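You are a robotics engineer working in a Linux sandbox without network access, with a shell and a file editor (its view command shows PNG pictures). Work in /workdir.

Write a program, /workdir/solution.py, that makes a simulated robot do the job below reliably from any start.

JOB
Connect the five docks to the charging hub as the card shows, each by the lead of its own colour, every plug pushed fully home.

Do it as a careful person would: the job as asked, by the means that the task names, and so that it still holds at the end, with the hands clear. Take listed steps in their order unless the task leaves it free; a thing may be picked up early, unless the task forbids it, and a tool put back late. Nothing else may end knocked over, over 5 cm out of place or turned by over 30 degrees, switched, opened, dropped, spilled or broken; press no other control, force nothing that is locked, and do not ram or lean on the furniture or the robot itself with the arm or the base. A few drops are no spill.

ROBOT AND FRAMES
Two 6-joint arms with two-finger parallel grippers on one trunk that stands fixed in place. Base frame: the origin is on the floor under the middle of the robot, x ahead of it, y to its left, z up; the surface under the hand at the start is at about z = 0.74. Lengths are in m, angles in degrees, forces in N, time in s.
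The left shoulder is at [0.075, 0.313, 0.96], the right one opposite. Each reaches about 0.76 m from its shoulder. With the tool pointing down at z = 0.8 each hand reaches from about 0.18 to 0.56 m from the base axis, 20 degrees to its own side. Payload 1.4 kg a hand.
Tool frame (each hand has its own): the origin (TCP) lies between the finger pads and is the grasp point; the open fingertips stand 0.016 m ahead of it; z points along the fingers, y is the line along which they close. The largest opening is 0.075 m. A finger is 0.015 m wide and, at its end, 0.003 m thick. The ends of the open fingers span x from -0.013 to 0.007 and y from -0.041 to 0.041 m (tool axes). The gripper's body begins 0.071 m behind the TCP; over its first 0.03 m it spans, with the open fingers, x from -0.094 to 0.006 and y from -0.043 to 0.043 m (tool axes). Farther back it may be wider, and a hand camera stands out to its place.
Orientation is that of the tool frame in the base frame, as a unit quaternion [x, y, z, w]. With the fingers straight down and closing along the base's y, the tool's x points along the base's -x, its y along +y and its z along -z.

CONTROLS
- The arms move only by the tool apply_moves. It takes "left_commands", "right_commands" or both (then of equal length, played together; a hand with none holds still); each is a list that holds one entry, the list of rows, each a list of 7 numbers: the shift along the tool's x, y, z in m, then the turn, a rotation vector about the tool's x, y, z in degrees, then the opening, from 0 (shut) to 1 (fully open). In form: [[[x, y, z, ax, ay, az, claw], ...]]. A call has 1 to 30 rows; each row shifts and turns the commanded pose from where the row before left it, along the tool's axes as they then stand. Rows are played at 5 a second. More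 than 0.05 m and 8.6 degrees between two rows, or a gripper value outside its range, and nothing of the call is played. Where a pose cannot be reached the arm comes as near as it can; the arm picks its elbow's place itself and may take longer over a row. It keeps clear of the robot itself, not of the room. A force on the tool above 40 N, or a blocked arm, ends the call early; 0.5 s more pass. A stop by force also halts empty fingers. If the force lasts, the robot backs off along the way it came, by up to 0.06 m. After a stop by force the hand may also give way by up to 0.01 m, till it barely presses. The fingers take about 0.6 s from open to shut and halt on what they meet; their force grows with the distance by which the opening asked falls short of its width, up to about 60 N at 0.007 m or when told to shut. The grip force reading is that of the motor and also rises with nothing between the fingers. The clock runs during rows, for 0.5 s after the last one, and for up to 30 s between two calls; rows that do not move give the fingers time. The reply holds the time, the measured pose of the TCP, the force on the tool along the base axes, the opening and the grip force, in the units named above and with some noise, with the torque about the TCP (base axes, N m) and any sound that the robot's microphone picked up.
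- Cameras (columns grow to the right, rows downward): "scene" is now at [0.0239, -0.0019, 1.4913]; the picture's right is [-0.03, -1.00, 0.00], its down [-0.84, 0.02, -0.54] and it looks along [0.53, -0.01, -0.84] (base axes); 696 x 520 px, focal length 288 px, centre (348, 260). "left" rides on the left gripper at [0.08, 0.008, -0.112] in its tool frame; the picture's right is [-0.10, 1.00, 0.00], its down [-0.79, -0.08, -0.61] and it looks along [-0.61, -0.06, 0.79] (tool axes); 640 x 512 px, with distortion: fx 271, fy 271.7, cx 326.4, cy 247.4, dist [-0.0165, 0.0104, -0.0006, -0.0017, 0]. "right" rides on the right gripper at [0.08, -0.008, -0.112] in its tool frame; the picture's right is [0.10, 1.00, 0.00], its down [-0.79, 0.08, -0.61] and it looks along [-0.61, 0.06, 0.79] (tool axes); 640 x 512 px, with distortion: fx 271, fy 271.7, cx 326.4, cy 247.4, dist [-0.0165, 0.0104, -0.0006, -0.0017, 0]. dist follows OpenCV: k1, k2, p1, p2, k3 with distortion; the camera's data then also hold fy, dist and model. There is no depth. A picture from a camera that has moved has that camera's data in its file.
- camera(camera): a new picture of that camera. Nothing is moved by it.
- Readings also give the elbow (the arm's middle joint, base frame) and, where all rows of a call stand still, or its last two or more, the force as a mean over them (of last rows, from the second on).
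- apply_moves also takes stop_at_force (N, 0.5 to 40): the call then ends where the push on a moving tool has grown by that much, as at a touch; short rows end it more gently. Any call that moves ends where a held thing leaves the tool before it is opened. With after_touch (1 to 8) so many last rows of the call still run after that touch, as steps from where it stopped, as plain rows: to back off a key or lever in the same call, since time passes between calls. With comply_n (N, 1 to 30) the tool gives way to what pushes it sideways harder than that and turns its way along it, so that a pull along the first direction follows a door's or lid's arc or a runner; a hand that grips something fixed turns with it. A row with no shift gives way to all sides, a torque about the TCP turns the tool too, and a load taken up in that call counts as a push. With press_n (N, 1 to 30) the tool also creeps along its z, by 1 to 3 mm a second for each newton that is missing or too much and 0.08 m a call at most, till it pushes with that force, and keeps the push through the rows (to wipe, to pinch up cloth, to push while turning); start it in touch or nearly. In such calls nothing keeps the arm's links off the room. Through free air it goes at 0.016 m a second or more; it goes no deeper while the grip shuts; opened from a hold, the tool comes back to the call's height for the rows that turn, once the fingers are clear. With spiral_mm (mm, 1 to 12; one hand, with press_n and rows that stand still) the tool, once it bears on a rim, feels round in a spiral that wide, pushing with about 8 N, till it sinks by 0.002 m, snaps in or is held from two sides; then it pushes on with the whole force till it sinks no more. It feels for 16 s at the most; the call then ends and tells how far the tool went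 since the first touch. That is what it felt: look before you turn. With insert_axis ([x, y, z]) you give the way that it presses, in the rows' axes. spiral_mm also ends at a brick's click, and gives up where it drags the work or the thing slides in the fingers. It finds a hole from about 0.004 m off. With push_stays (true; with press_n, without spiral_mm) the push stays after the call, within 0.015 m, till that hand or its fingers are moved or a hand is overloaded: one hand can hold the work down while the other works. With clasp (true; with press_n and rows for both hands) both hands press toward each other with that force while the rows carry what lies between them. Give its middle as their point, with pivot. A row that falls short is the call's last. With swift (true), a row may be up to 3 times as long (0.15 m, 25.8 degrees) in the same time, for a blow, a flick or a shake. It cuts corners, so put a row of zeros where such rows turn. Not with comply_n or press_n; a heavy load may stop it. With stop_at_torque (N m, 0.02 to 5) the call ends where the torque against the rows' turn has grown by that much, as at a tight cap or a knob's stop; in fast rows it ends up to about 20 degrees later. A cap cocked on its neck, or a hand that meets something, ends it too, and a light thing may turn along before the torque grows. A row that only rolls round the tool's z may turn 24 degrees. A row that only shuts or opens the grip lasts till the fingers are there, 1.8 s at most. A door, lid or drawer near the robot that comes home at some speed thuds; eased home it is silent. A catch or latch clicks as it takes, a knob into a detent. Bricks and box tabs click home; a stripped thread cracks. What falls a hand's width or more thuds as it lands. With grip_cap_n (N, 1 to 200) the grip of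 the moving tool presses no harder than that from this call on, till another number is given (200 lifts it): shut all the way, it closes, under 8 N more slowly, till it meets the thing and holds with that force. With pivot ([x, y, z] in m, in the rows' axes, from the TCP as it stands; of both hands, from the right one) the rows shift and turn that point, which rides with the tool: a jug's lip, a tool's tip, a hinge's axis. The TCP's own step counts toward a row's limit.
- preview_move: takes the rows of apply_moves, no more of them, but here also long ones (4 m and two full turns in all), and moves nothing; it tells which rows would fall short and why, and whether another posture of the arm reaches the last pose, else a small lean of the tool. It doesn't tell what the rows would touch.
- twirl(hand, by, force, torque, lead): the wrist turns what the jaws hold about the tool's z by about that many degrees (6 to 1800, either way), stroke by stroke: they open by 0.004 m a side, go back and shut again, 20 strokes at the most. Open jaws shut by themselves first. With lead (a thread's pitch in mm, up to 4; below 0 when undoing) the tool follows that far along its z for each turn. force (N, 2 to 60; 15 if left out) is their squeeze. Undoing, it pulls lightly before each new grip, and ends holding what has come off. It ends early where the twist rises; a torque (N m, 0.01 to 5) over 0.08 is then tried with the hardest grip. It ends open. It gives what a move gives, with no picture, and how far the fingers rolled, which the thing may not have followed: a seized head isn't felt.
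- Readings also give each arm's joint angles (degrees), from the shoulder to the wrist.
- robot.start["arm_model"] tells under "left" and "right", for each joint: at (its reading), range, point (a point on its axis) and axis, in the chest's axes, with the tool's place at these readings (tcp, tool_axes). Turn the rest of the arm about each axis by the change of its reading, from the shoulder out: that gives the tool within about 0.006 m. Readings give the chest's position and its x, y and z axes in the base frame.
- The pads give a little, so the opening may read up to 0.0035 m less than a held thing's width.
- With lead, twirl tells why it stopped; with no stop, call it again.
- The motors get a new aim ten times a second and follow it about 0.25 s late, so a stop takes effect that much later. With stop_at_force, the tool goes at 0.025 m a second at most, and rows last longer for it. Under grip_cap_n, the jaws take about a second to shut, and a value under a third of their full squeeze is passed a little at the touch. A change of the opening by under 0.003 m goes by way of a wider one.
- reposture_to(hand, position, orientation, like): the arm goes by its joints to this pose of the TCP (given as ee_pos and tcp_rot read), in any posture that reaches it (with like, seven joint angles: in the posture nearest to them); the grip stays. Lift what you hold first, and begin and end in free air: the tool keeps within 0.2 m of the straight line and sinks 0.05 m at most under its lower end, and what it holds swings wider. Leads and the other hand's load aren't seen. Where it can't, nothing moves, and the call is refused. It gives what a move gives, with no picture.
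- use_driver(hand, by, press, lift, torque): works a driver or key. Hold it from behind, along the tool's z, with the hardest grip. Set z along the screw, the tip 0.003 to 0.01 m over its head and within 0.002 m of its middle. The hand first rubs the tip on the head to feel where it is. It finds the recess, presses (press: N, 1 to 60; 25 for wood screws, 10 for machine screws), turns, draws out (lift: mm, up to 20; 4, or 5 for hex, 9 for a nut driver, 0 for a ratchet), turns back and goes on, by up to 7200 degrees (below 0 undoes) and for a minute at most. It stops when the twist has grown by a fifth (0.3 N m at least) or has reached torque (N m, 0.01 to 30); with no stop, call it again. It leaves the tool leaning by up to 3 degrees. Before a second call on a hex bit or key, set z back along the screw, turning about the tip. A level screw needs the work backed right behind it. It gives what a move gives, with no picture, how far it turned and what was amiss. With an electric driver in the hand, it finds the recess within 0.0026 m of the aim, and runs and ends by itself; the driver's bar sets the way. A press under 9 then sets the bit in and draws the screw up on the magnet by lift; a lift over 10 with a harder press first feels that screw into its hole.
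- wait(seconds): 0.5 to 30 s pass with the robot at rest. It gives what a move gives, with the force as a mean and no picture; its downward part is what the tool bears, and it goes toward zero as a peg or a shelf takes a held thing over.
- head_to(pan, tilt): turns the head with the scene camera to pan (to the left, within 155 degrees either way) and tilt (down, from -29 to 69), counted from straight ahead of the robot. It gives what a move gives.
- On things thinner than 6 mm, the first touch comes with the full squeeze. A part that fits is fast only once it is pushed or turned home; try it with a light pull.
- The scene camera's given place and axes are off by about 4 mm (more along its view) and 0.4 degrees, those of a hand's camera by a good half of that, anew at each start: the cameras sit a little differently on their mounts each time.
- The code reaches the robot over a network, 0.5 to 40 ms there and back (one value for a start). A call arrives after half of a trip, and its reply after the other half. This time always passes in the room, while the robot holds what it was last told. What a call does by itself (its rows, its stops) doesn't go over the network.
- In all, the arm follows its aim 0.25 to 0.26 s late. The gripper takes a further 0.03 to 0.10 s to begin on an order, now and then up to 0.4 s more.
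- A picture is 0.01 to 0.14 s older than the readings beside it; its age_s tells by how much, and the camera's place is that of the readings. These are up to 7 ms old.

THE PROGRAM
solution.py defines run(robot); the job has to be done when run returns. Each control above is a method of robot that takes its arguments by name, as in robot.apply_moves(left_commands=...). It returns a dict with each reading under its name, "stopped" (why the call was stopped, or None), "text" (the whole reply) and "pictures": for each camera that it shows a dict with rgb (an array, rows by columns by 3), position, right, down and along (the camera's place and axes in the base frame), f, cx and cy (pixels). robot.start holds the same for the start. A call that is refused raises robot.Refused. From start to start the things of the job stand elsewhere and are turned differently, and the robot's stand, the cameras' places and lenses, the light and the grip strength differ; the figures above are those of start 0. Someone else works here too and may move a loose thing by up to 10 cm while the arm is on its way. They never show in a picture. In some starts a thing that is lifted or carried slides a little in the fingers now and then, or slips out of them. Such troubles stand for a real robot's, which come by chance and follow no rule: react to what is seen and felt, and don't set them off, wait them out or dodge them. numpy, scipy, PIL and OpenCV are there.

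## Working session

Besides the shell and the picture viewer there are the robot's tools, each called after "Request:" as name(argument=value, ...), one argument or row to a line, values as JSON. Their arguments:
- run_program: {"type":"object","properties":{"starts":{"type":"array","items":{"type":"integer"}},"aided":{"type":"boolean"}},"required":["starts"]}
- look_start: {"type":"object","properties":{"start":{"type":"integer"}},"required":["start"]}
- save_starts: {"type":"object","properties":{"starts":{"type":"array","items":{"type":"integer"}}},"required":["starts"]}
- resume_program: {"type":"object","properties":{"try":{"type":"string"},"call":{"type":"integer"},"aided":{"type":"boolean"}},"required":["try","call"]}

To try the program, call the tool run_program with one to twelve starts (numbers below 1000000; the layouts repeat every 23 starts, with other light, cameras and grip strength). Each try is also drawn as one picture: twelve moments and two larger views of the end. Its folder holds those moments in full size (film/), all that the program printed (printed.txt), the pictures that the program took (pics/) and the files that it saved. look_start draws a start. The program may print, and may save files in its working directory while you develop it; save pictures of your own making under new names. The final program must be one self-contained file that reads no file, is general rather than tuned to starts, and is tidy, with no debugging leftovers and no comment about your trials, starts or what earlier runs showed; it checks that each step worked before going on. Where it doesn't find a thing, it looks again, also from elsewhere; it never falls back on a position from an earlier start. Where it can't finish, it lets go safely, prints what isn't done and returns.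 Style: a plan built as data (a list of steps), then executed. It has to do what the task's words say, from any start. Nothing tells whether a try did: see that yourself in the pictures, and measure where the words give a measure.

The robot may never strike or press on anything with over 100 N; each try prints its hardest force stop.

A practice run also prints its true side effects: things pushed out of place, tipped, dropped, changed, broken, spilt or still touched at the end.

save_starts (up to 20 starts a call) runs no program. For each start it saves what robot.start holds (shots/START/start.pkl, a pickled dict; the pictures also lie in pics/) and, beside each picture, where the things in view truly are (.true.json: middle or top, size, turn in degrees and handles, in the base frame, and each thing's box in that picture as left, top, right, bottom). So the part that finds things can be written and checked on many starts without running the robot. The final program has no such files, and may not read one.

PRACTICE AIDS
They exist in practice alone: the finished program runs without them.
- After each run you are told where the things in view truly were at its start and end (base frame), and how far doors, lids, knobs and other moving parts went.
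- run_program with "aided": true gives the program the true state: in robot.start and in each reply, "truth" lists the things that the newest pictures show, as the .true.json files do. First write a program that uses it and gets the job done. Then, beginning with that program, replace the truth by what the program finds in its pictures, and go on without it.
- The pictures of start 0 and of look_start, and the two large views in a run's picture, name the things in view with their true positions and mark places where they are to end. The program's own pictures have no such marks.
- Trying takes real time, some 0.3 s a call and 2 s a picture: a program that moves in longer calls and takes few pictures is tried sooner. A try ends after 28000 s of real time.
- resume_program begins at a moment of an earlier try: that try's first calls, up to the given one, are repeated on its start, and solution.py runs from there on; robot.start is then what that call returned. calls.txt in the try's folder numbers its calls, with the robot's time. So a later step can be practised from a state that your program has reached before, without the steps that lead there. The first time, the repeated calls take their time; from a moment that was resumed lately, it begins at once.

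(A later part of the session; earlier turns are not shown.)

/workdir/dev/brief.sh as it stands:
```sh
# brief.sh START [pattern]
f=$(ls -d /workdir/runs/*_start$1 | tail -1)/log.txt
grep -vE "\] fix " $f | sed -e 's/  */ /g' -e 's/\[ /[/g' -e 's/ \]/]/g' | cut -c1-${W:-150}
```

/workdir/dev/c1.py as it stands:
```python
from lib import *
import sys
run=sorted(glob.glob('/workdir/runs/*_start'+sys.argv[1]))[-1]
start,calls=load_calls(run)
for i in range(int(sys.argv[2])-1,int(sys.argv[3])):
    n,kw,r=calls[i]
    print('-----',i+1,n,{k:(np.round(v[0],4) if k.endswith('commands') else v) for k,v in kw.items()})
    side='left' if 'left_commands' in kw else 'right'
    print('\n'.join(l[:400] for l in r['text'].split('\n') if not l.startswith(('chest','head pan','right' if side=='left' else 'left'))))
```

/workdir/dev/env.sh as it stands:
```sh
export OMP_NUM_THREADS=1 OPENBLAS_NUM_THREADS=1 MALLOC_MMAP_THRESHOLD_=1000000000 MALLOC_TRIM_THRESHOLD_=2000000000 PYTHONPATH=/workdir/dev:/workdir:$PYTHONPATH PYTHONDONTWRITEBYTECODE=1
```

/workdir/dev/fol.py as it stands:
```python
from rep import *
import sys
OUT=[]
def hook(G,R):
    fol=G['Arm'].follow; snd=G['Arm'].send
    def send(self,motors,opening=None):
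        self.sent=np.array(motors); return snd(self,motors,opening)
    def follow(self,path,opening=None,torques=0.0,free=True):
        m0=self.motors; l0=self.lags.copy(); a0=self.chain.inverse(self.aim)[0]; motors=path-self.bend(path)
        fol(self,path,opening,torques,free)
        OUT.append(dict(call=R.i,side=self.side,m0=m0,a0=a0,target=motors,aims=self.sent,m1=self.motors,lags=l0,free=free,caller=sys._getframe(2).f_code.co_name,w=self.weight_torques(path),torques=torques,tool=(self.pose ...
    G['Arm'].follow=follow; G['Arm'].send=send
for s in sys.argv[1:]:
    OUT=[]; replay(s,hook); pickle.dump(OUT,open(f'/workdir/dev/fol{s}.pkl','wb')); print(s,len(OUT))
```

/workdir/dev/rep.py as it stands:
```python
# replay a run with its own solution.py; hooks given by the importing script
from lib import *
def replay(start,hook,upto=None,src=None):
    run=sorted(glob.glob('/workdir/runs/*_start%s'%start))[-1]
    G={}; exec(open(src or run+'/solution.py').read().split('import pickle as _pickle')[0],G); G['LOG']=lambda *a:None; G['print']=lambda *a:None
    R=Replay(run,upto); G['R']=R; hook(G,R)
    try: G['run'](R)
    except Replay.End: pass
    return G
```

```bash
cd /workdir && W=175 sh dev/brief.sh 117 | head -330
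```

```text
[9 17] seen 4 oh95(47,-384,z5,a112) od92(123,-353,z5,a112)
[11 21] seen 3 oh95(55,-383,z6,a113) od92(123,-353,z5,a112) gd91(-64,-274,z6,a110) gh91(-143,-303,z6,a110)
[17 37] seen 1 bd92(60,371,z6,a-91) rh89(172,285,z5,a-92) rd85(254,280,z6,a-90) oh95(55,-383,z6,a113) od92(123,-353,z5,a112) gd91(-64,-274,z6,a110) gh91(-143,-303,z6,a110)
[19 41] seen 0 bd92(60,371,z6,a-91) rh89(172,285,z5,a-92) rd85(254,280,z6,a-90) yd94(-63,414,z6,a-84) yh86(-146,405,z5,a-84) oh95(55,-383,z6,a113) od92(123,-353,z5,a112) gd91(
[21 47] hover shift yd94(-62,414,z5,a-84) yh90(-145,405,z5,a-84) [-4.8387 -3.9098 -1.575]
[21 47] HOLD yellow hub shift left cost 3.0 [-0.1465 0.4177 0.0184] tilt 30 heading -84 [-0.0787 0.1337 0.0194]
[22 51] down [0.7504 -1.1878 0.0371]
[24 54] took gap 16.9 [-0.9457 -0.3746 -1.0134] height -0.0 plug z 5.4
[32 72] hover insert yh92(-68,125,z5,a-49) [-3.9028 -0.9113 -1.2145]
[32 72] HOLD yellow hub insert right cost 0.1 [-0.076 0.134 0.0185] tilt 25 heading -49 None
[33 75] down [-0.6116 1.754 -0.349]
[35 77] took gap 17.2 [-0.9939 -0.5483 -1.8463] height -0.8 plug z 5.3
[37 79] held 0 fit 0.75 [-0.8 0. 0.1] [0.3 -1.9 -0.] front 7.6 rear z -5.6 | free 0.76 [-0.5 0. -0.1]
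[39 83] held 0 fit 0.74 [-0. 0.1 0.] [0.1 -0.3 -0.1] front 7.7 rear z -5.6 | free 0.74 [-0.1 0.1 0.1]
[41 85] front [-0.65 0.2089 1.9236]
[42 87] front [0.4502 0.3118 -0.3555]
[43 89] push 7 [4.2 -0.5 3.2] tongue 9.5
[44 92] heard: snap
[44 92] push 16.0 [8.2 2.4 0.] tongue 9.5
[44 92] SEATED yellow hub
[49 101] seen 0 bd92(60,371,z6,a-91) rh89(172,285,z5,a-92) rd85(254,280,z6,a-90) yd85(-60,389,z6,a56) oh95(55,-383,z6,a113) od92(123,-353,z5,a112) gd91(-64,-274,z6,a110) gh91(
[51 106] hover insert yd94(-59,387,z6,a56) [0.6366 -0.5304 -0.9198]
[51 106] HOLD yellow dock insert left cost 0.3 [-0.0661 0.3769 0.0184] tilt 30 heading 56 None
[52 109] down [0.8996 1.0351 0.2176]
[54 111] took gap 13.2 [-0.2539 1.5868 -1.7244] height -0.7 plug z 6.1
[56 113] held 0 fit 0.87 [0.7 0. 0.6] [0.6 -0. -0.2] front 7.5 rear z -6.4 | free 0.87 [0.3 0.1 1.3]
[59 120] held 0 fit 0.90 [1. -0.1 0.2] [-0. 0.3 -0.2] front 6.5 rear z -6.6 | free 0.92 [0.5 -0.1 0.5]
[61 123] front [-2.0941 -3.2311 -1.1076]
[62 124] front [0.3451 0.5245 -2.3536]
[63 126] front [-2.1321 2.3856 -5.468]
[65 130] push 7 [2.8 -1.2 8.] tongue 10.5
[67 132] held 0 fit 0.97 [0.1 0. 0.] [-0.1 0.1 0.] front 6.4 rear z -6.6 | free 0.98 [0. 0. 0.1]
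[69 135] front [-1.0394 -3.1082 2.347]
[70 137] front [0.0252 -0.8244 1.5388]
[71 139] front [-1.445 -0.4948 -1.299]
[73 142] push 7 [3.9 1. 5.1] tongue 10.5
[74 145] heard: snap
[74 145] push 16.0 [7. -2.7 2.3] tongue 10.5
[74 145] SEATED yellow dock
[78 153] seen 1 bd92(60,371,z6,a-92) rh89(172,285,z5,a-91) rd85(254,280,z6,a-90) oh95(55,-383,z6,a113) od92(123,-353,z5,a112) gd91(-64,-274,z6,a110) gh91(-143,-303,z6,a110)
[80 158] seen 0 bd92(60,371,z6,a-92) rh89(172,285,z5,a-91) rd85(254,280,z6,a-90) oh95(55,-383,z6,a113) od92(123,-353,z5,a112) gd91(-64,-274,z6,a110) gh91(-143,-303,z6,a110)
[82 161] seen 2 bh82(-24,374,z6,a-91) bd92(59,371,z6,a91) rh89(172,285,z5,a-91) rd85(254,280,z6,a-90) oh95(55,-383,z6,a113) od92(123,-353,z5,a112) gd91(-64,-274,z6,a110) gh91(
[84 169] hover insert bd92(62,373,z5,a-92) bh87(-22,376,z5,a-92) [-4.767 -2.4014 -0.6909]
[84 169] HOLD blue hub insert left cost 0.4 [-0.0215 0.3885 0.0184] tilt 30 heading -92 None
[85 173] down [0.7148 -3.3059 3.5374]
[86 175] down [0.385 3.4733 -1.1882]
[87 177] down [0.27 -0.995 2.6943]
[89 180] took gap 17.3 [-0.6387 0.1757 -1.967] height -1.0 plug z 5.4
[91 181] held 0 fit 0.50 [-1.2 0. 0.5] [0.1 1. -0.3] front 8.0 rear z -6.4 | free 0.50 [-2.5 0. 1.2]
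[93 188] held 0 fit 0.80 [0.2 -0.1 0.1] [-0.1 -0.5 0.2] front 7.9 rear z -6.5 | free 0.80 [-0.1 -0.1 0.3]
[95 190] front [-4.6612 -1.2897 0.4522]
[96 191] front [-0.1559 0.0939 -1.5236]
[97 193] front [0.2251 -0.2865 -2.1968]
[99 196] push 7 [3. -1.3 11.3] tongue 9.5
[101 199] held 0 fit 0.86 [0.6 -0.1 -0.2] [-0.1 -0.7 -0.] front 7.3 rear z -6.2 | free 0.85 [0.9 -0.1 -0.4]
[103 201] front [-0.3965 -2.3187 3.4411]
[104 203] front [-1.3992 -0.1366 -2.1294]
[105 204] front [-0.5813 -0.3954 -0.1455]
[106 206] push 7 [3.9 -1.5 13.7] tongue 9.5
[108 208] held 0 fit 0.84 [0.2 -0. -0.1] [-0.2 -0.2 0.1] front 7.1 rear z -6.0 | free 0.85 [0.6 -0. -0.3]
[110 210] front [-2.3214 -0.7872 2.6785]
[111 212] front [-0.5397 -1.3937 -2.0028]
[112 214] front [-0.5584 -0.686 0.6402]
[113 216] push 7 [4. -0.5 6.7] tongue 9.5
[115 218] held 0 fit 0.83 [0. -0. -0.1] [0.1 0.4 -0.] front 7.0 rear z -6.0 | free 0.83 [0.2 -0. -0.2]
[117 220] front [-1.3515 -1.1091 1.2389]
[118 222] front [-1.8276 -0.006 -1.9957]
[119 223] front [-0.6498 0.5783 -0.4203]
[120 225] push 7 [4.8 -0.2 5.6] tongue 9.5
[121 228] heard: snap
[121 228] push 16.0 [6.9 -4.5 0.4] tongue 9.5
[121 228] SEATED blue hub
[125 236] seen 1 bd73(51,358,z5,a20) rd88(253,280,z6,a-91) rh89(172,285,z5,a-91) oh95(55,-383,z6,a113) od92(123,-353,z5,a112) gd91(-64,-274,z6,a110) gh91(-143,-303,z6,a110)
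[125 236] PRINT connect blue dock: no grip on it was found
[127 240] seen 1 bd74(51,359,z5,a19) rh89(173,285,z5,a-92) rd88(254,280,z6,a-91) oh95(55,-383,z6,a113) od92(123,-353,z5,a112) gd91(-64,-274,z6,a110) gh91(-143,-303,z6,a110)
[129 245] hover drag bd74(51,359,z5,a19) [-1.638 -3.7811 1.8676]
[131 247] hover drag bd74(51,356,z6,a21) [0.0236 -1.5874 -1.2389]
[131 247] HOLD blue dock drag left cost 3.9 [-0.0355 0.3277 0.0184] tilt 30 heading 22 [-0.1455 0.4277 0.0224]
[132 250] down [-1.8705 -2.2804 1.5235]
[133 252] down [-0.4868 -0.1924 -1.2688]
[135 255] pinched gap 0.1 [1.4624 -0.8094 -1.2254]
[135 255] PRINT connect blue dock: the fingers missed the cable
[139 259] hover drag bd74(51,356,z6,a21) [-0.8868 0.1988 -4.6035]
[139 259] HOLD blue dock drag left cost 4.1 [-0.0699 0.3175 0.0184] tilt 30 heading 4 [-0.1383 0.4056 0.0224]
[140 261] down [0.5022 2.1275 0.1291]
[142 264] pinched gap 0.4 [0.6342 -0.3128 -2.2185]
[142 264] PRINT connect blue dock: the fingers missed the cable
[146 268] hover drag bd74(53,359,z6,a24) [0.4176 -1.6333 0.4839]
[146 268] HOLD blue dock drag left cost 4.4 [-0.1033 0.3134 0.0183] tilt 15 heading 25 [-0.1189 0.3589 0.0223]
[147 271] down [1.7981 -0.2929 1.1575]
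[149 274] pinched gap 1.6 [-1.4279 1.499 -1.2545]
[151 277] dragged gap 0.8
[155 282] seen 0 rh89(173,285,z5,a-92) rd88(254,280,z6,a-91) oh95(55,-383,z6,a113) od92(123,-353,z5,a112) gd91(-64,-274,z6,a110) gh91(-143,-303,z6,a110)
[157 285] seen 2 rh89(173,285,z5,a-92) rd88(254,280,z6,a-91) oh95(55,-383,z6,a113) od92(123,-353,z5,a112) gd91(-64,-274,z6,a110) gh91(-143,-303,z6,a110)
[159 289] seen 1 bd69(44,354,z5,a20) rh89(172,285,z5,a-91) rd88(253,280,z6,a-90) oh95(55,-383,z6,a113) od92(123,-353,z5,a112) gd91(-64,-274,z6,a110) gh91(-143,-303,z6,a110)
[161 295] hover drag bd69(44,354,z5,a20) [-1.4272 -2.2326 -0.6711]
[161 295] HOLD blue dock drag left cost 4.1 [-0.0633 0.3175 0.0183] tilt 15 heading 21 [-0.1358 0.4122 0.0223]
[162 297] down [0.3609 -1.151 -1.7077]
[164 300] pinched gap 1.3 [0.3614 0.8153 -1.168]
[166 304] dragged gap 0.9
[170 309] seen 0 bd92(-33,394,z6,a38) rh89(172,285,z5,a-91) rd88(253,280,z6,a-90) oh95(55,-383,z6,a113) od92(123,-353,z5,a112) gd91(-64,-274,z6,a110) gh91(-143,-303,z6,a110)
[172 314] hover insert bd92(-32,394,z6,a38) [-2.8528 -1.7268 0.2379]
[172 314] HOLD blue dock insert left cost 0.4 [-0.0413 0.3868 0.0184] tilt 30 heading 38 None
[173 317] down [0.231 0.524 1.7572]
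[175 319] took gap 13.0 [-0.0678 0.8386 -0.8125] height 0.2 plug z 5.8
[177 321] held 0 fit 0.80 [-0.7 0. 0.2] [0.3 0.5 0.2] front 8.2 rear z -6.1 | free 0.79 [-1.5 0.1 0.6]
[179 323] held 0 fit 0.79 [-0.2 -0.1 0.1] [0.1 0.2 -0.3] front 8.4 rear z -6.2 | free 0.79 [-0.8 -0.1 0.4]
[181 326] front [-1.295 -3.1843 1.1821]
[182 328] front [0.0797 0.156 0.3025]
[183 329] push 7 [1.4 -0.3 3.2] tongue 6.5
[185 332] held 0 fit 0.85 [-0.2 0.1 0.1] [0.1 0.2 -0.1] front 8.6 rear z -6.3 | free 0.83 [-0.6 0.1 0.3]
[187 334] front [-1.1996 -2.5919 0.6243]
[188 336] front [0.4562 0.156 -0.5427]
[189 338] push 7 [1.2 -0.3 3.2] tongue 6.5
[191 341] held 0 fit 0.84 [-0.1 -0. 0.1] [0. 0.2 -0.] front 8.7 rear z -6.4 | free 0.84 [-0.6 -0. 0.4]
[193 343] front [-2.2409 -2.5612 -0.1735]
[194 345] front [0.8099 -0.2496 -0.886]
[195 347] push 7 [1.2 -0.6 3.8] tongue 6.5
[197 350] held 0 fit 0.85 [-0.1 0. 0.1] [-0. 0.1 -0.1] front 8.8 rear z -6.5 | free 0.85 [-0.4 0. 0.2]
[199 352] front [-0.5865 -3.2667 1.9488]
[200 354] front [-0.7018 0.3957 0.4064]
[201 356] push 7 [1.1 1.1 2.8] tongue 6.5
[203 358] held 0 fit 0.85 [-0.2 0. 0.1] [0. 0.2 -0.] front 9.0 rear z -6.6 | free 0.85 [-0.6 0. 0.3]
[205 361] front [-0.4887 -2.924 0.1033]
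[206 363] front [-0.8183 0.6628 -1.3117]
[207 364] front [0.0727 1.8058 0.7167]
[209 368] push 7 [0.7 0.9 2.6] tongue 6.5
[210 371] PRINT connect blue dock: it did not go into its socket
[215 381] hover drag rd88(247,283,z4,a-97) rh89(172,285,z5,a-91) [0.4941 -2.8275 -3.8055]
[215 381] HOLD red hub drag left cost 4.9 [0.1828 0.4455 0.0176] tilt 42 heading 15 [-0.0919 0.5675 0.0216]
[216 384] down [7.1884 -0.1711 -0.4964]
[217 386] down [4.5634 0.9059 1.165]
[219 388] pinched gap 0.2 [4.4204 -1.2262 -1.4028]
[219 388] PRINT connect red hub: the fingers missed the cable
[223 393] hover drag rh90(175,292,z4,a-94) rd88(247,283,z4,a-97) [1.1551 0.7351 1.9915]
[223 393] HOLD red hub drag left cost 5.6 [0.1925 0.4581 0.0176] tilt 42 heading -1 [-0.0847 0.5701 0.0216]
[224 396] down [-2.9764 1.4094 -2.7906]
[226 398] pinched gap 0.0 [7.1027 0.4171 -1.9226]
[226 398] PRINT connect red hub: the fingers missed the cable
[230 403] hover drag rd88(253,285,z5,a-96) rh90(175,292,z4,a-94) [0.9804 -0.2193 1.9717]
[232 405] hover drag rd72(167,308,z7,a-96) rh88(253,285,z5,a-96) [-4.1092 -1.7273 -9.0959]
[234 408] hover drag rd72(167,308,z7,a-96) rh88(253,285,z5,a-96) [5.253 -1.5863 -0.0208]
[234 408] HOLD red hub drag left cost 7.3 [0.1892 0.4445 0.0176] tilt 42 heading 22 [-0.1488 0.5665 0.0216]
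[235 411] down [6.8726 1.3078 1.0586]
[236 413] down [-1.5678 1.03 -1.9162]
[238 415] pinched gap 0.0 [3.3415 -0.5462 -3.983]
[238 415] PRINT connect red hub: the fingers missed the cable
[242 420] hover drag rd89(255,283,z4,a-89) rh72(171,312,z5,a-91) [-0.1682 -0.599 1.8795]
[242 420] HOLD red hub drag left cost 6.2 [0.1945 0.4722 0.0176] tilt 42 heading -1 [-0.0819 0.5702 0.0216]
[243 424] down [-1.1759 -1.1447 1.4323]
[245 427] pinched gap 0.1 [1.9279 0.5912 -5.1568]
[245 427] PRINT connect red hub: the fingers missed the cable
[249 432] hover drag rd89(248,279,z5,a-71) [-0.249 -1.6707 0.8083]
[251 436] seen 1 rd89(253,278,z6,a-72) oh95(55,-383,z6,a113) od92(123,-353,z5,a112) gd91(-64,-274,z6,a110) gh91(-143,-303,z6,a110)
[253 439] seen 0 bd76(-87,306,z6,a19) rd89(253,278,z6,a-72) oh95(55,-383,z6,a113) od92(123,-353,z5,a112) gd91(-64,-274,z6,a110) gh91(-143,-303,z6,a110)
[255 443] seen 2 bd95(-87,306,z6,a19) rd89(253,278,z6,a-72) oh95(55,-383,z6,a113) od92(123,-353,z5,a112) gd91(-64,-274,z6,a110) gh91(-143,-303,z6,a110)
[258 449] seen 5 bd95(-87,306,z6,a19) rd89(253,278,z6,a-72) od92(132,-350,z6,a112) oh95(54,-382,z6,a112) gd91(-64,-274,z6,a109) gh91(-143,-303,z6,a110)
[260 457] seen 4 bd95(-87,306,z6,a19) rd89(253,278,z6,a-72) oh95(55,-382,z5,a112) od93(131,-350,z6,a113) gd91(-64,-274,z6,a109) gh91(-143,-303,z6,a110)
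[262 461] seen 3 bd95(-87,306,z6,a19) rd89(253,278,z6,a-72) oh95(55,-384,z6,a113) od93(131,-350,z6,a113) gd92(-64,-274,z6,a110) gh91(-143,-303,z6,a110)
[265 471] hover drag rd89(248,280,z5,a-73) [-1.7145 0.75 -3.6005]
[265 471] HOLD red hub drag left cost 5.3 [0.1362 0.4029 0.0184] tilt 30 heading 11 [-0.1083 0.5491 0.0224]
[266 474] down [5.0803 -0.4771 2.444]
[267 476] down [0.0372 2.2337 -0.3359]
[269 479] pinched gap 0.1 [3.0304 -1.2817 -4.4489]
[269 479] PRINT connect red hub: the fingers missed the cable
[273 484] seen 1 bd95(-87,306,z6,a19) rd89(253,278,z6,a-72) oh95(55,-384,z6,a113) od93(131,-350,z6,a113) gd92(-64,-274,z6,a110) gh91(-143,-303,z6,a110)
[275 488] seen 0 bd95(-87,306,z6,a18) rd89(253,278,z6,a-72) oh95(55,-384,z6,a113) od93(131,-350,z6,a113) gd92(-64,-274,z6,a110) gh91(-143,-303,z6,a110)
[277 492] seen 2 bd95(-87,306,z6,a18) rd89(253,278,z6,a-72) oh95(55,-384,z6,a113) od93(131,-350,z6,a113) gd92(-64,-274,z6,a110) gh91(-143,-303,z6,a110)
[280 499] seen 5 bd95(-87,306,z6,a18) rd89(253,278,z6,a-72) od93(131,-350,z6,a112) oh95(54,-382,z6,a112) gd92(-64,-274,z6,a109) gh91(-143,-303,z6,a110)
[282 507] seen 4 bd95(-87,306,z6,a18) rd89(253,278,z6,a-72) oh96(54,-382,z5,a112) od93(131,-350,z6,a111) gd92(-64,-274,z6,a109) gh91(-143,-303,z6,a110)
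[284 511] seen 3 bd95(-87,306,z6,a18) rd89(253,278,z6,a-72) oh96(54,-383,z6,a114) od93(131,-350,z6,a111) gd92(-64,-274,z6,a111) gh91(-143,-303,z6,a110)
[287 522] hover drag rh80(148,285,z4,a-66) rd89(253,278,z6,a-72) [0.1608 3.8519 -1.3383]
[289 525] hover drag rh80(148,281,z4,a-69) rd89(253,278,z6,a-72) [-3.889 -1.4979 2.1086]
[289 525] HOLD red hub drag left cost 5.5 [0.1101 0.3787 0.0176] tilt 42 heading -66 [-0.1192 0.5291 0.0216]
[290 528] down [2.5846 -2.4921 0.7506]
[292 531] pinched gap 0.3 [4.7547 -0.4354 -1.8552]
[292 531] PRINT connect red hub: the fingers missed the cable
[296 537] hover drag rh80(147,280,z2,a-76) rd68(244,285,z4,a-67) [1.4929 -0.1312 4.0997]
[296 537] HOLD red dock drag left cost 5.4 [0.1766 0.4291 0.0176] tilt 42 heading -6 [-0.1494 0.5711 0.0216]
[297 540] down [0.217 1.3797 -1.9616]
[299 543] pinched gap 0.2 [5.8683 -1.0568 -1.6054]
[299 543] PRINT connect red dock: the fingers missed the cable
[303 548] hover drag rd85(246,285,z4,a-63) rh80(147,280,z2,a-76) [2.106 -2.1743 0.4414]
[305 551] hover drag rd85(246,285,z4,a-63) rh80(147,280,z2,a-76) [0.9338 0.3531 2.7511]
[305 551] HOLD red dock drag left cost 5.3 [0.1442 0.4085 0.0184] tilt 30 heading 14 [-0.1458 0.5685 0.0224]
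[306 554] down [3.2806 0.9725 3.134]
[308 556] pinched gap 0.0 [4.9752 -0.2054 -2.7958]
[308 556] PRINT connect red dock: the fingers missed the cable
[312 562] hover drag rh86(148,287,z5,a-78) rd85(246,285,z4,a-63) [-1.2794 -0.4369 -3.156]
[312 562] HOLD red dock drag left cost 5.2 [0.1608 0.3582 0.0176] tilt 42 heading -41 [-0.1472 0.5192 0.0216]
[313 565] down [3.5738 -2.5374 -0.0863]
[314 567] down [-0.547 1.8149 -0.2029]
[316 570] pinched gap 0.0 [0.6554 -0.4498 -4.7314]
[316 570] PRINT connect red dock: the fingers missed the cable
[320 575] hover drag rd86(245,286,z4,a-65) rh86(148,287,z5,a-78) [-4.9687 0.8231 -11.089]
[322 579] hover drag rd86(246,287,z4,a-65) rh86(148,287,z5,a-78) [-0.9554 0.0081 -0.9161]
[322 579] HOLD red dock drag left cost 6.3 [0.1525 0.4256 0.0176] tilt 42 heading 2 [-0.1495 0.5696 0.0216]
[323 583] down [0.2797 0.4282 -0.991]
[325 586] pinched gap 0.1 [0.8314 -1.1826 -4.4914]
[325 586] PRINT connect red dock: the fingers missed the cable
[329 591] hover drag rh86(145,287,z5,a-61) rd86(246,287,z4,a-65) [1.5473 -0.2718 2.5441]
[331 596] hover drag rd69(143,305,z7,a-60) rh86(246,287,z4,a-65) [-1.3407 1.2687 -3.7041]
[333 601] hover drag rd69(143,305,z7,a-60) rh86(246,287,z4,a-65) [-1.1831 3.2422 0.3281]
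[333 601] HOLD red dock drag left cost 6.0 [0.1007 0.3729 0.0176] tilt 42 heading -70 [-0.1241 0.5053 0.0216]
[334 603] down [-1.3922 -0.209 1.4015]
[336 606] pinched gap 0.0 [-0.9841 0.6909 -2.132]
[336 606] PRINT connect red dock: the fingers missed the cable
[340 612] hover drag rh86(245,291,z4,a-64) rd69(143,305,z7,a-60) [-1.3043 -5.4865 -1.7317]
[342 616] hover drag rh86(245,291,z4,a-64) rd69(143,305,z7,a-60) [0.6505 -3.3633 0.5287]
[342 616] HOLD red dock drag left cost 4.9 [0.1274 0.3803 0.0176] tilt 42 heading -61 [-0.1085 0.5193 0.0216]
[343 619] down [-3.4995 0.4114 -2.4597]
[345 621] pinched gap 0.0 [-0.0152 -0.7526 -2.6692]
[345 621] PRINT connect red dock: the fingers missed the cable
[350 633] hover insert gd95(-64,-275,z6,a110) gh93(-143,-304,z6,a111) [-4.8424 -0.0375 0.4555]
[350 633] HOLD green hub insert right cost 2.6 [-0.1442 -0.3144 0.0184] tilt 20 heading 81 None
[351 636] down [0.1976 0.9959 -0.4745]
[353 639] took gap 16.9 [0.1049 -0.087 -1.1482] height -0.1 plug z 5.6
[355 640] held 0 fit 0.80 [5.7 0. 0.2] [0.2 -0.3 -0.6] front 1.2 rear z -5.9 | free 0.79 [4.4 -0. 1.1]
[357 645] held 0 fit 0.67 [-0.3 0. 0.3] [-0.3 0.2 0.1] front 1.5 rear z -6.2 | free 0.69 [-1.2 -0. 0.9]
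[359 648] front [-1.4155 2.0797 0.3634]
[360 650] front [-1.6068 -2.9389 -1.912]
[361 652] front [0.2889 -1.1333 0.663]
[363 655] push 7 [3.6 -0.3 2.7] tongue 9.5
[364 658] heard: snap
[364 658] push 16.0 [8.4 1.6 1.1] tongue 9.5
[364 658] SEATED green hub
[368 664] seen 3 bd95(-87,306,z6,a18) rh86(245,291,z4,a-64) rd69(143,305,z7,a-60) oh96(54,-383,z6,a114) od93(131,-350,z6,a111) gd83(-54,-256,z6,a19)
[370 670] hover insert gd92(-53,-255,z5,a20) [-3.5496 -0.5463 -0.3702]
[370 670] HOLD green dock insert right cost 0.4 [-0.0642 -0.2594 0.0184] tilt 30 heading 20 None
[371 673] down [1.0256 0.3642 0.153]
[373 675] took gap 12.9 [0.7186 -0.1276 -1.7409] height -0.7 plug z 4.5
[375 677] held 1 fit 0.73 [-2.6 -0.1 0.3] [-0.1 0.5 0.1] front 10.3 rear z -6.2 | free 0.73 [-1.7 -0. -0.]
[377 679] held 0 fit 0.68 [-0.1 -0. 0.1] [-0.1 0.1 -0.1] front 10.4 rear z -6.3 | free 0.69 [-0.5 -0. 0.3]
[379 681] front [-2.1146 -1.3676 -2.2842]
[380 683] front [-0.9433 1.4371 -0.4864]
[381 685] front [-2.1414 -0.364 0.4261]
[382 687] push 7 [2.1 0.3 3.7] tongue 10.5
[383 690] heard: snap
[383 690] push 16.0 [8.2 -0.8 0.5] tongue 10.5
[383 690] SEATED green dock
[387 698] hover drag oh96(56,-380,z4,a112) od93(133,-348,z3,a112) [-1.6643 4.49 -8.5285]
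[389 704] hover shift od93(129,-350,z5,a114) oh96(53,-382,z5,a113) [-4.4804 2.1523 0.4857]
[389 704] HOLD orange hub shift right cost 4.1 [0.0465 -0.3738 0.0184] tilt 20 heading -52 [-0.07 -0.1143 0.0194]
[390 708] down [1.7504 -2.4353 1.9592]
[392 711] took gap 17.1 [1.599 -0.2096 -1.0831] height -0.1 plug z 4.5
[400 731] hover insert oh73(-74,-131,z7,a94) [-2.5479 2.025 0.9049]
[400 731] HOLD orange hub insert right cost 0.9 [-0.0729 -0.1428 0.0185] tilt 25 heading 94 None
[401 734] down [0.2674 4.5146 1.6014]
[402 736] down [-0.2333 0.7519 -0.0422]
[404 738] took gap 17.3 [4.8905 0.2587 1.12] height 2.1 plug z 7.0
[406 740] held 1 fit 0.36 [-5.7 0.1 0.1] [0. 0.5 0.3] front 12.5 rear z -6.0 | free 0.42 [-1.8 0. 2.5]
[406 740] PRINT connect orange hub: it sits badly in the fingers
[411 749] seen 5 bd95(-87,306,z6,a18) rh86(245,291,z4,a-64) rd69(143,305,z7,a-60) oh89(-90,-134,z6,a94) od87(126,-345,z6,a50)
[413 756] hover insert oh89(-91,-131,z6,a89) od87(126,-345,z6,a50) [-3.1947 1.591 -0.0225]
[413 756] HOLD orange hub insert right cost 1.8 [-0.091 -0.1429 0.0185] tilt 25 heading 89 None
[414 759] down [-0.3249 1.2144 0.5711]
[416 762] took gap 17.0 [0.3276 -0.5189 -1.7883] height -0.8 plug z 6.3
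[418 763] held 3 fit 0.51 [-1.7 0.2 3.7] [0.2 10.6 -0.2] front 8.3 rear z -11.1 | free 0.63 [-1.7 0.2 3.7]
[420 768] held 0 fit 0.74 [-1.7 -0. 0.4] [0.2 -0.8 -0.1] front 10.0 rear z -11.5 | free 0.74 [-2.5 -0. 0.7]
[422 770] front [-0.4926 0.2771 0.2978]
[423 772] push 7 [1.9 -0.6 3.9] tongue 9.5
[425 774] held 0 fit 0.67 [-0.3 -0. 0.1] [0. 0.1 -0.1] front 10.3 rear z -11.6 | free 0.68 [-0.8 -0. 0.3]
[427 776] front [1.6916 3.4534 1.4165]
[428 778] front [-1.9974 -0.5494 -0.0535]
[429 780] push 7 [2.8 -0.8 5.6] tongue 9.5
[430 783] heard: snap
[430 783] push 16.0 [5.2 1.8 3.] tongue 9.5
[430 783] SEATED orange hub
[434 792] seen 4 bd95(-87,306,z6,a18) rh86(245,291,z4,a-64) rd69(143,305,z7,a-60) od94(118,-338,z6,a-12)
[436 796] hover insert od94(117,-339,z5,a-13) [-5.2321 3.7926 -13.167]
[436 796] HOLD orange dock insert right cost 0.4 [0.1048 -0.3358 0.0184] tilt 30 heading -13 None
[437 799] down [0.7165 -2.7773 0.1553]
[438 800] PRINT CAPPED
[438 800] real 1544 cpu 139
```

```bash
cd /workdir && . dev/env.sh && python dev/show.py 0.75 3 - 117:17 131 139 146 215 223 234 242 265 && python dev/c1.py 117 133 135 | cut -c1-200; python dev/c1.py 117 149 151 | cut -c1-200 | grep -E "gap|grasp|---"
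```

```text
----- 133 apply_moves {'left_commands': array([[-0.0082, -0.0009, -0.0201,  0.4555,  0.2399, -0.0382,  0.24  ],
       [-0.0028,  0.0017, -0.0072, -0.225 , -0.0183, -0.2404,  0.24  ],
       [ 0.0094, -0.0003,  0.0196,  0.0162,  0.1034,  0.0235,  0.24  ],
       [ 0.0026,  0.    ,  0.0045,  0.0503,  0.0177,  0.0015,  0.24  ],
       [ 0.0011,  0.    ,  0.0019,  0.0215,  0.0074,  0.0011,  0.24  ],
       [ 0.    ,  0.    ,  0.    ,  0.    ,  0.    , -0.    ,  0.24  ]])}
clock: 252.1
left_ee_pos: [0.4931, 0.2075, 0.761]
left_tcp_rot: [-0.178, 0.951, 0.025, 0.25]
left_contact_force: [1.1, -0.4, 0.7]
left_wrist_torque: [-0.03, 0.06, 0.01]
left_finger_gap: 0.018
left_grasp_force: 0.0
left_joint angles: [14.5, 39.1, 0.0, 107.2, 8.2, 104.4, 32.4]
left_elbow: [0.2417, 0.2523, 1.1647]
left joints allow a turn about the tool's z of: [160.0, -80.0]
----- 134 apply_moves {'left_commands': array([[-0.0073, -0.0066,  0.0035,  0.7781, -1.1427,  0.0748,  0.24  ],
       [-0.0009, -0.0013,  0.0036, -0.0158, -0.296 , -0.3646,  0.24  ],
       [ 0.0008,  0.0002,  0.0017, -0.0963,  0.0103, -0.1133,  0.24  ],
       [ 0.    ,  0.    ,  0.    ,  0.    ,  0.    , -0.    ,  0.24  ]])}
clock: 253.4
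left_ee_pos: [0.492, 0.2076, 0.7555]
left_tcp_rot: [-0.177, 0.953, 0.028, 0.244]
left_contact_force: [-6.6, 1.2, 6.2]
left_wrist_torque: [-0.07, 0.02, -0.02]
left_finger_gap: 0.0179
left_grasp_force: 0.0
left_joint angles: [14.5, 40.1, 0.0, 106.7, 8.5, 104.5, 32.4]
left_elbow: [0.2403, 0.2521, 1.1619]
left joints allow a turn about the tool's z of: [160.0, -80.0]
----- 135 apply_moves {'left_commands': array([[ 0.    , -0.    , -0.    , -0.    ,  0.    ,  0.    ,  0.0067],
       [ 0.    ,  0.    ,  0.    , -0.    , -0.    , -0.    ,  0.0067],
       [ 0.    ,  0.    ,  0.    ,  0.    ,  0.    ,  0.    ,  0.0067]])}
clock: 254.7
left_ee_pos: [0.4947, 0.2069, 0.7554]
left_tcp_rot: [-0.179, 0.952, 0.027, 0.249]
left_contact_force: [-4.1, 0.2, 5.0]
left_mean force: [-4.31, 0.57, 4.93]
left_wrist_torque: [0.02, 0.06, 0.01]
left_finger_gap: 0.0001
left_grasp_force: 45.4
left_joint angles: [14.5, 40.2, 0.0, 106.6, 7.8, 104.5, 32.5]
left_elbow: [0.2403, 0.2521, 1.1619]
left joints allow a turn about the tool's z of: [160.0, -80.0]
----- 149 apply_moves {'left_commands': array([[ 0.    ,  0.    , -0.    ,  0.    , -0.    ,  0.    ,  0.0067],
left_finger_gap: 0.0016
left_grasp_force: 58.0
----- 150 apply_moves {'left_commands': array([[-0.0132, -0.007 , -0.035 ,  1.2037, -1.446 , -0.095 ,  0.0067],
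left_finger_gap: 0.0008
left_grasp_force: 58.8
----- 151 apply_moves {'left_commands': array([[ 0.0122,  0.0055,  0.0197, -1.7658,  1.8551, -0.6126,  0.0067],
left_finger_gap: 0.0008
left_grasp_force: 57.9
```

View /workdir/dev/v.png

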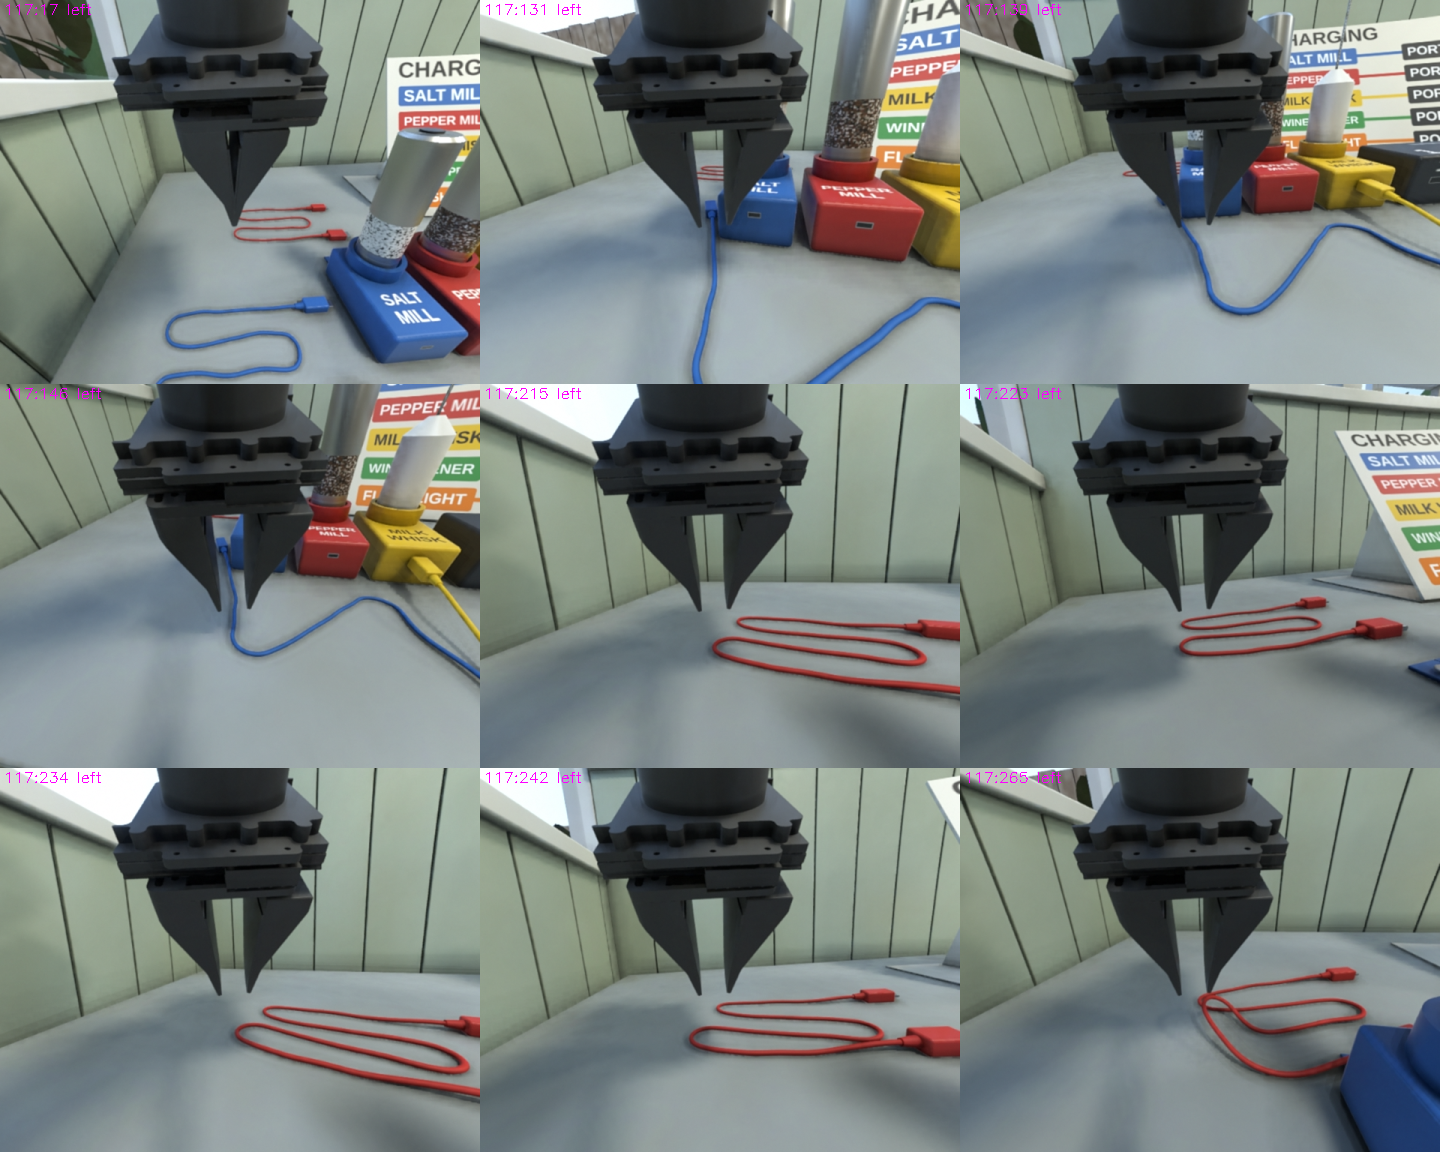

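```bash
cd /workdir && . dev/env.sh && cat dev/env.sh && sed -i "s/G\['print'\]=lambda \*a:None/G['print']=lambda *a:None; G['Table'].show=lambda s,o=None:''/" dev/rep.py && cat dev/lib.py && cd dev && time python fol.py 117 122 125 127
```

```text
export OMP_NUM_THREADS=1 OPENBLAS_NUM_THREADS=1 MALLOC_MMAP_THRESHOLD_=1000000000 MALLOC_TRIM_THRESHOLD_=2000000000 PYTHONPATH=/workdir/dev:/workdir:$PYTHONPATH PYTHONDONTWRITEBYTECODE=1
import pickle, numpy as np, json, cv2
np.set_printoptions(linewidth=220, suppress=True, precision=4)
def load_calls(run):
    f=open(run+'/calls.pkl','rb'); start=pickle.load(f); out=[]
    while True:
        try: out.append(pickle.load(f))
        except EOFError: break
    return start,out
def load_pic(path):
    d=json.load(open(path[:-4]+'.json')); d['rgb']=cv2.imread(path)[...,::-1].copy(); return d

import glob, os
class Replay:
    """Returns the recorded replies in order, whatever is asked."""
    class Refused(Exception): pass
    class End(BaseException): pass
    def __init__(s, run, upto=None):
        s.start, s.calls = load_calls(run); s.i = 0; s.upto = upto
        s.files = [f for f in sorted(glob.glob(run+'/pics/*.png'), key=lambda f:int(os.path.basename(f).split('_')[0])) if not os.path.basename(f).startswith('000_')]
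        s.k = 0; s.last_file = None
        if 'truth' in s.start: s.truth = {t['name']: t for t in s.start['truth']}
    def __getattr__(s, name):
        if name.startswith('_') or name == 'truth': raise AttributeError(name)
        def f(**kw):
            if s.i >= len(s.calls) or (s.upto and s.i >= s.upto): raise Replay.End()
            n, _, r = s.calls[s.i]; s.i += 1
            if n != name: print('replay differs at', s.i, n, name); raise Replay.End()
            r = dict(r); r['pictures'] = {k: dict(p) for k, p in r['pictures'].items()}
            for k, p in r['pictures'].items():
                s.last_file = s.files[s.k]; s.k += 1
                p['rgb'] = cv2.imread(s.last_file)[..., ::-1].copy()
            if r.get('truth'): s.truth = {t['name']: t for t in r['truth']}
            return r
        return f
117 269
122 247
125 279
127 176
real	8m38.726s
user	7m19.811s
sys	0m27.496s
```

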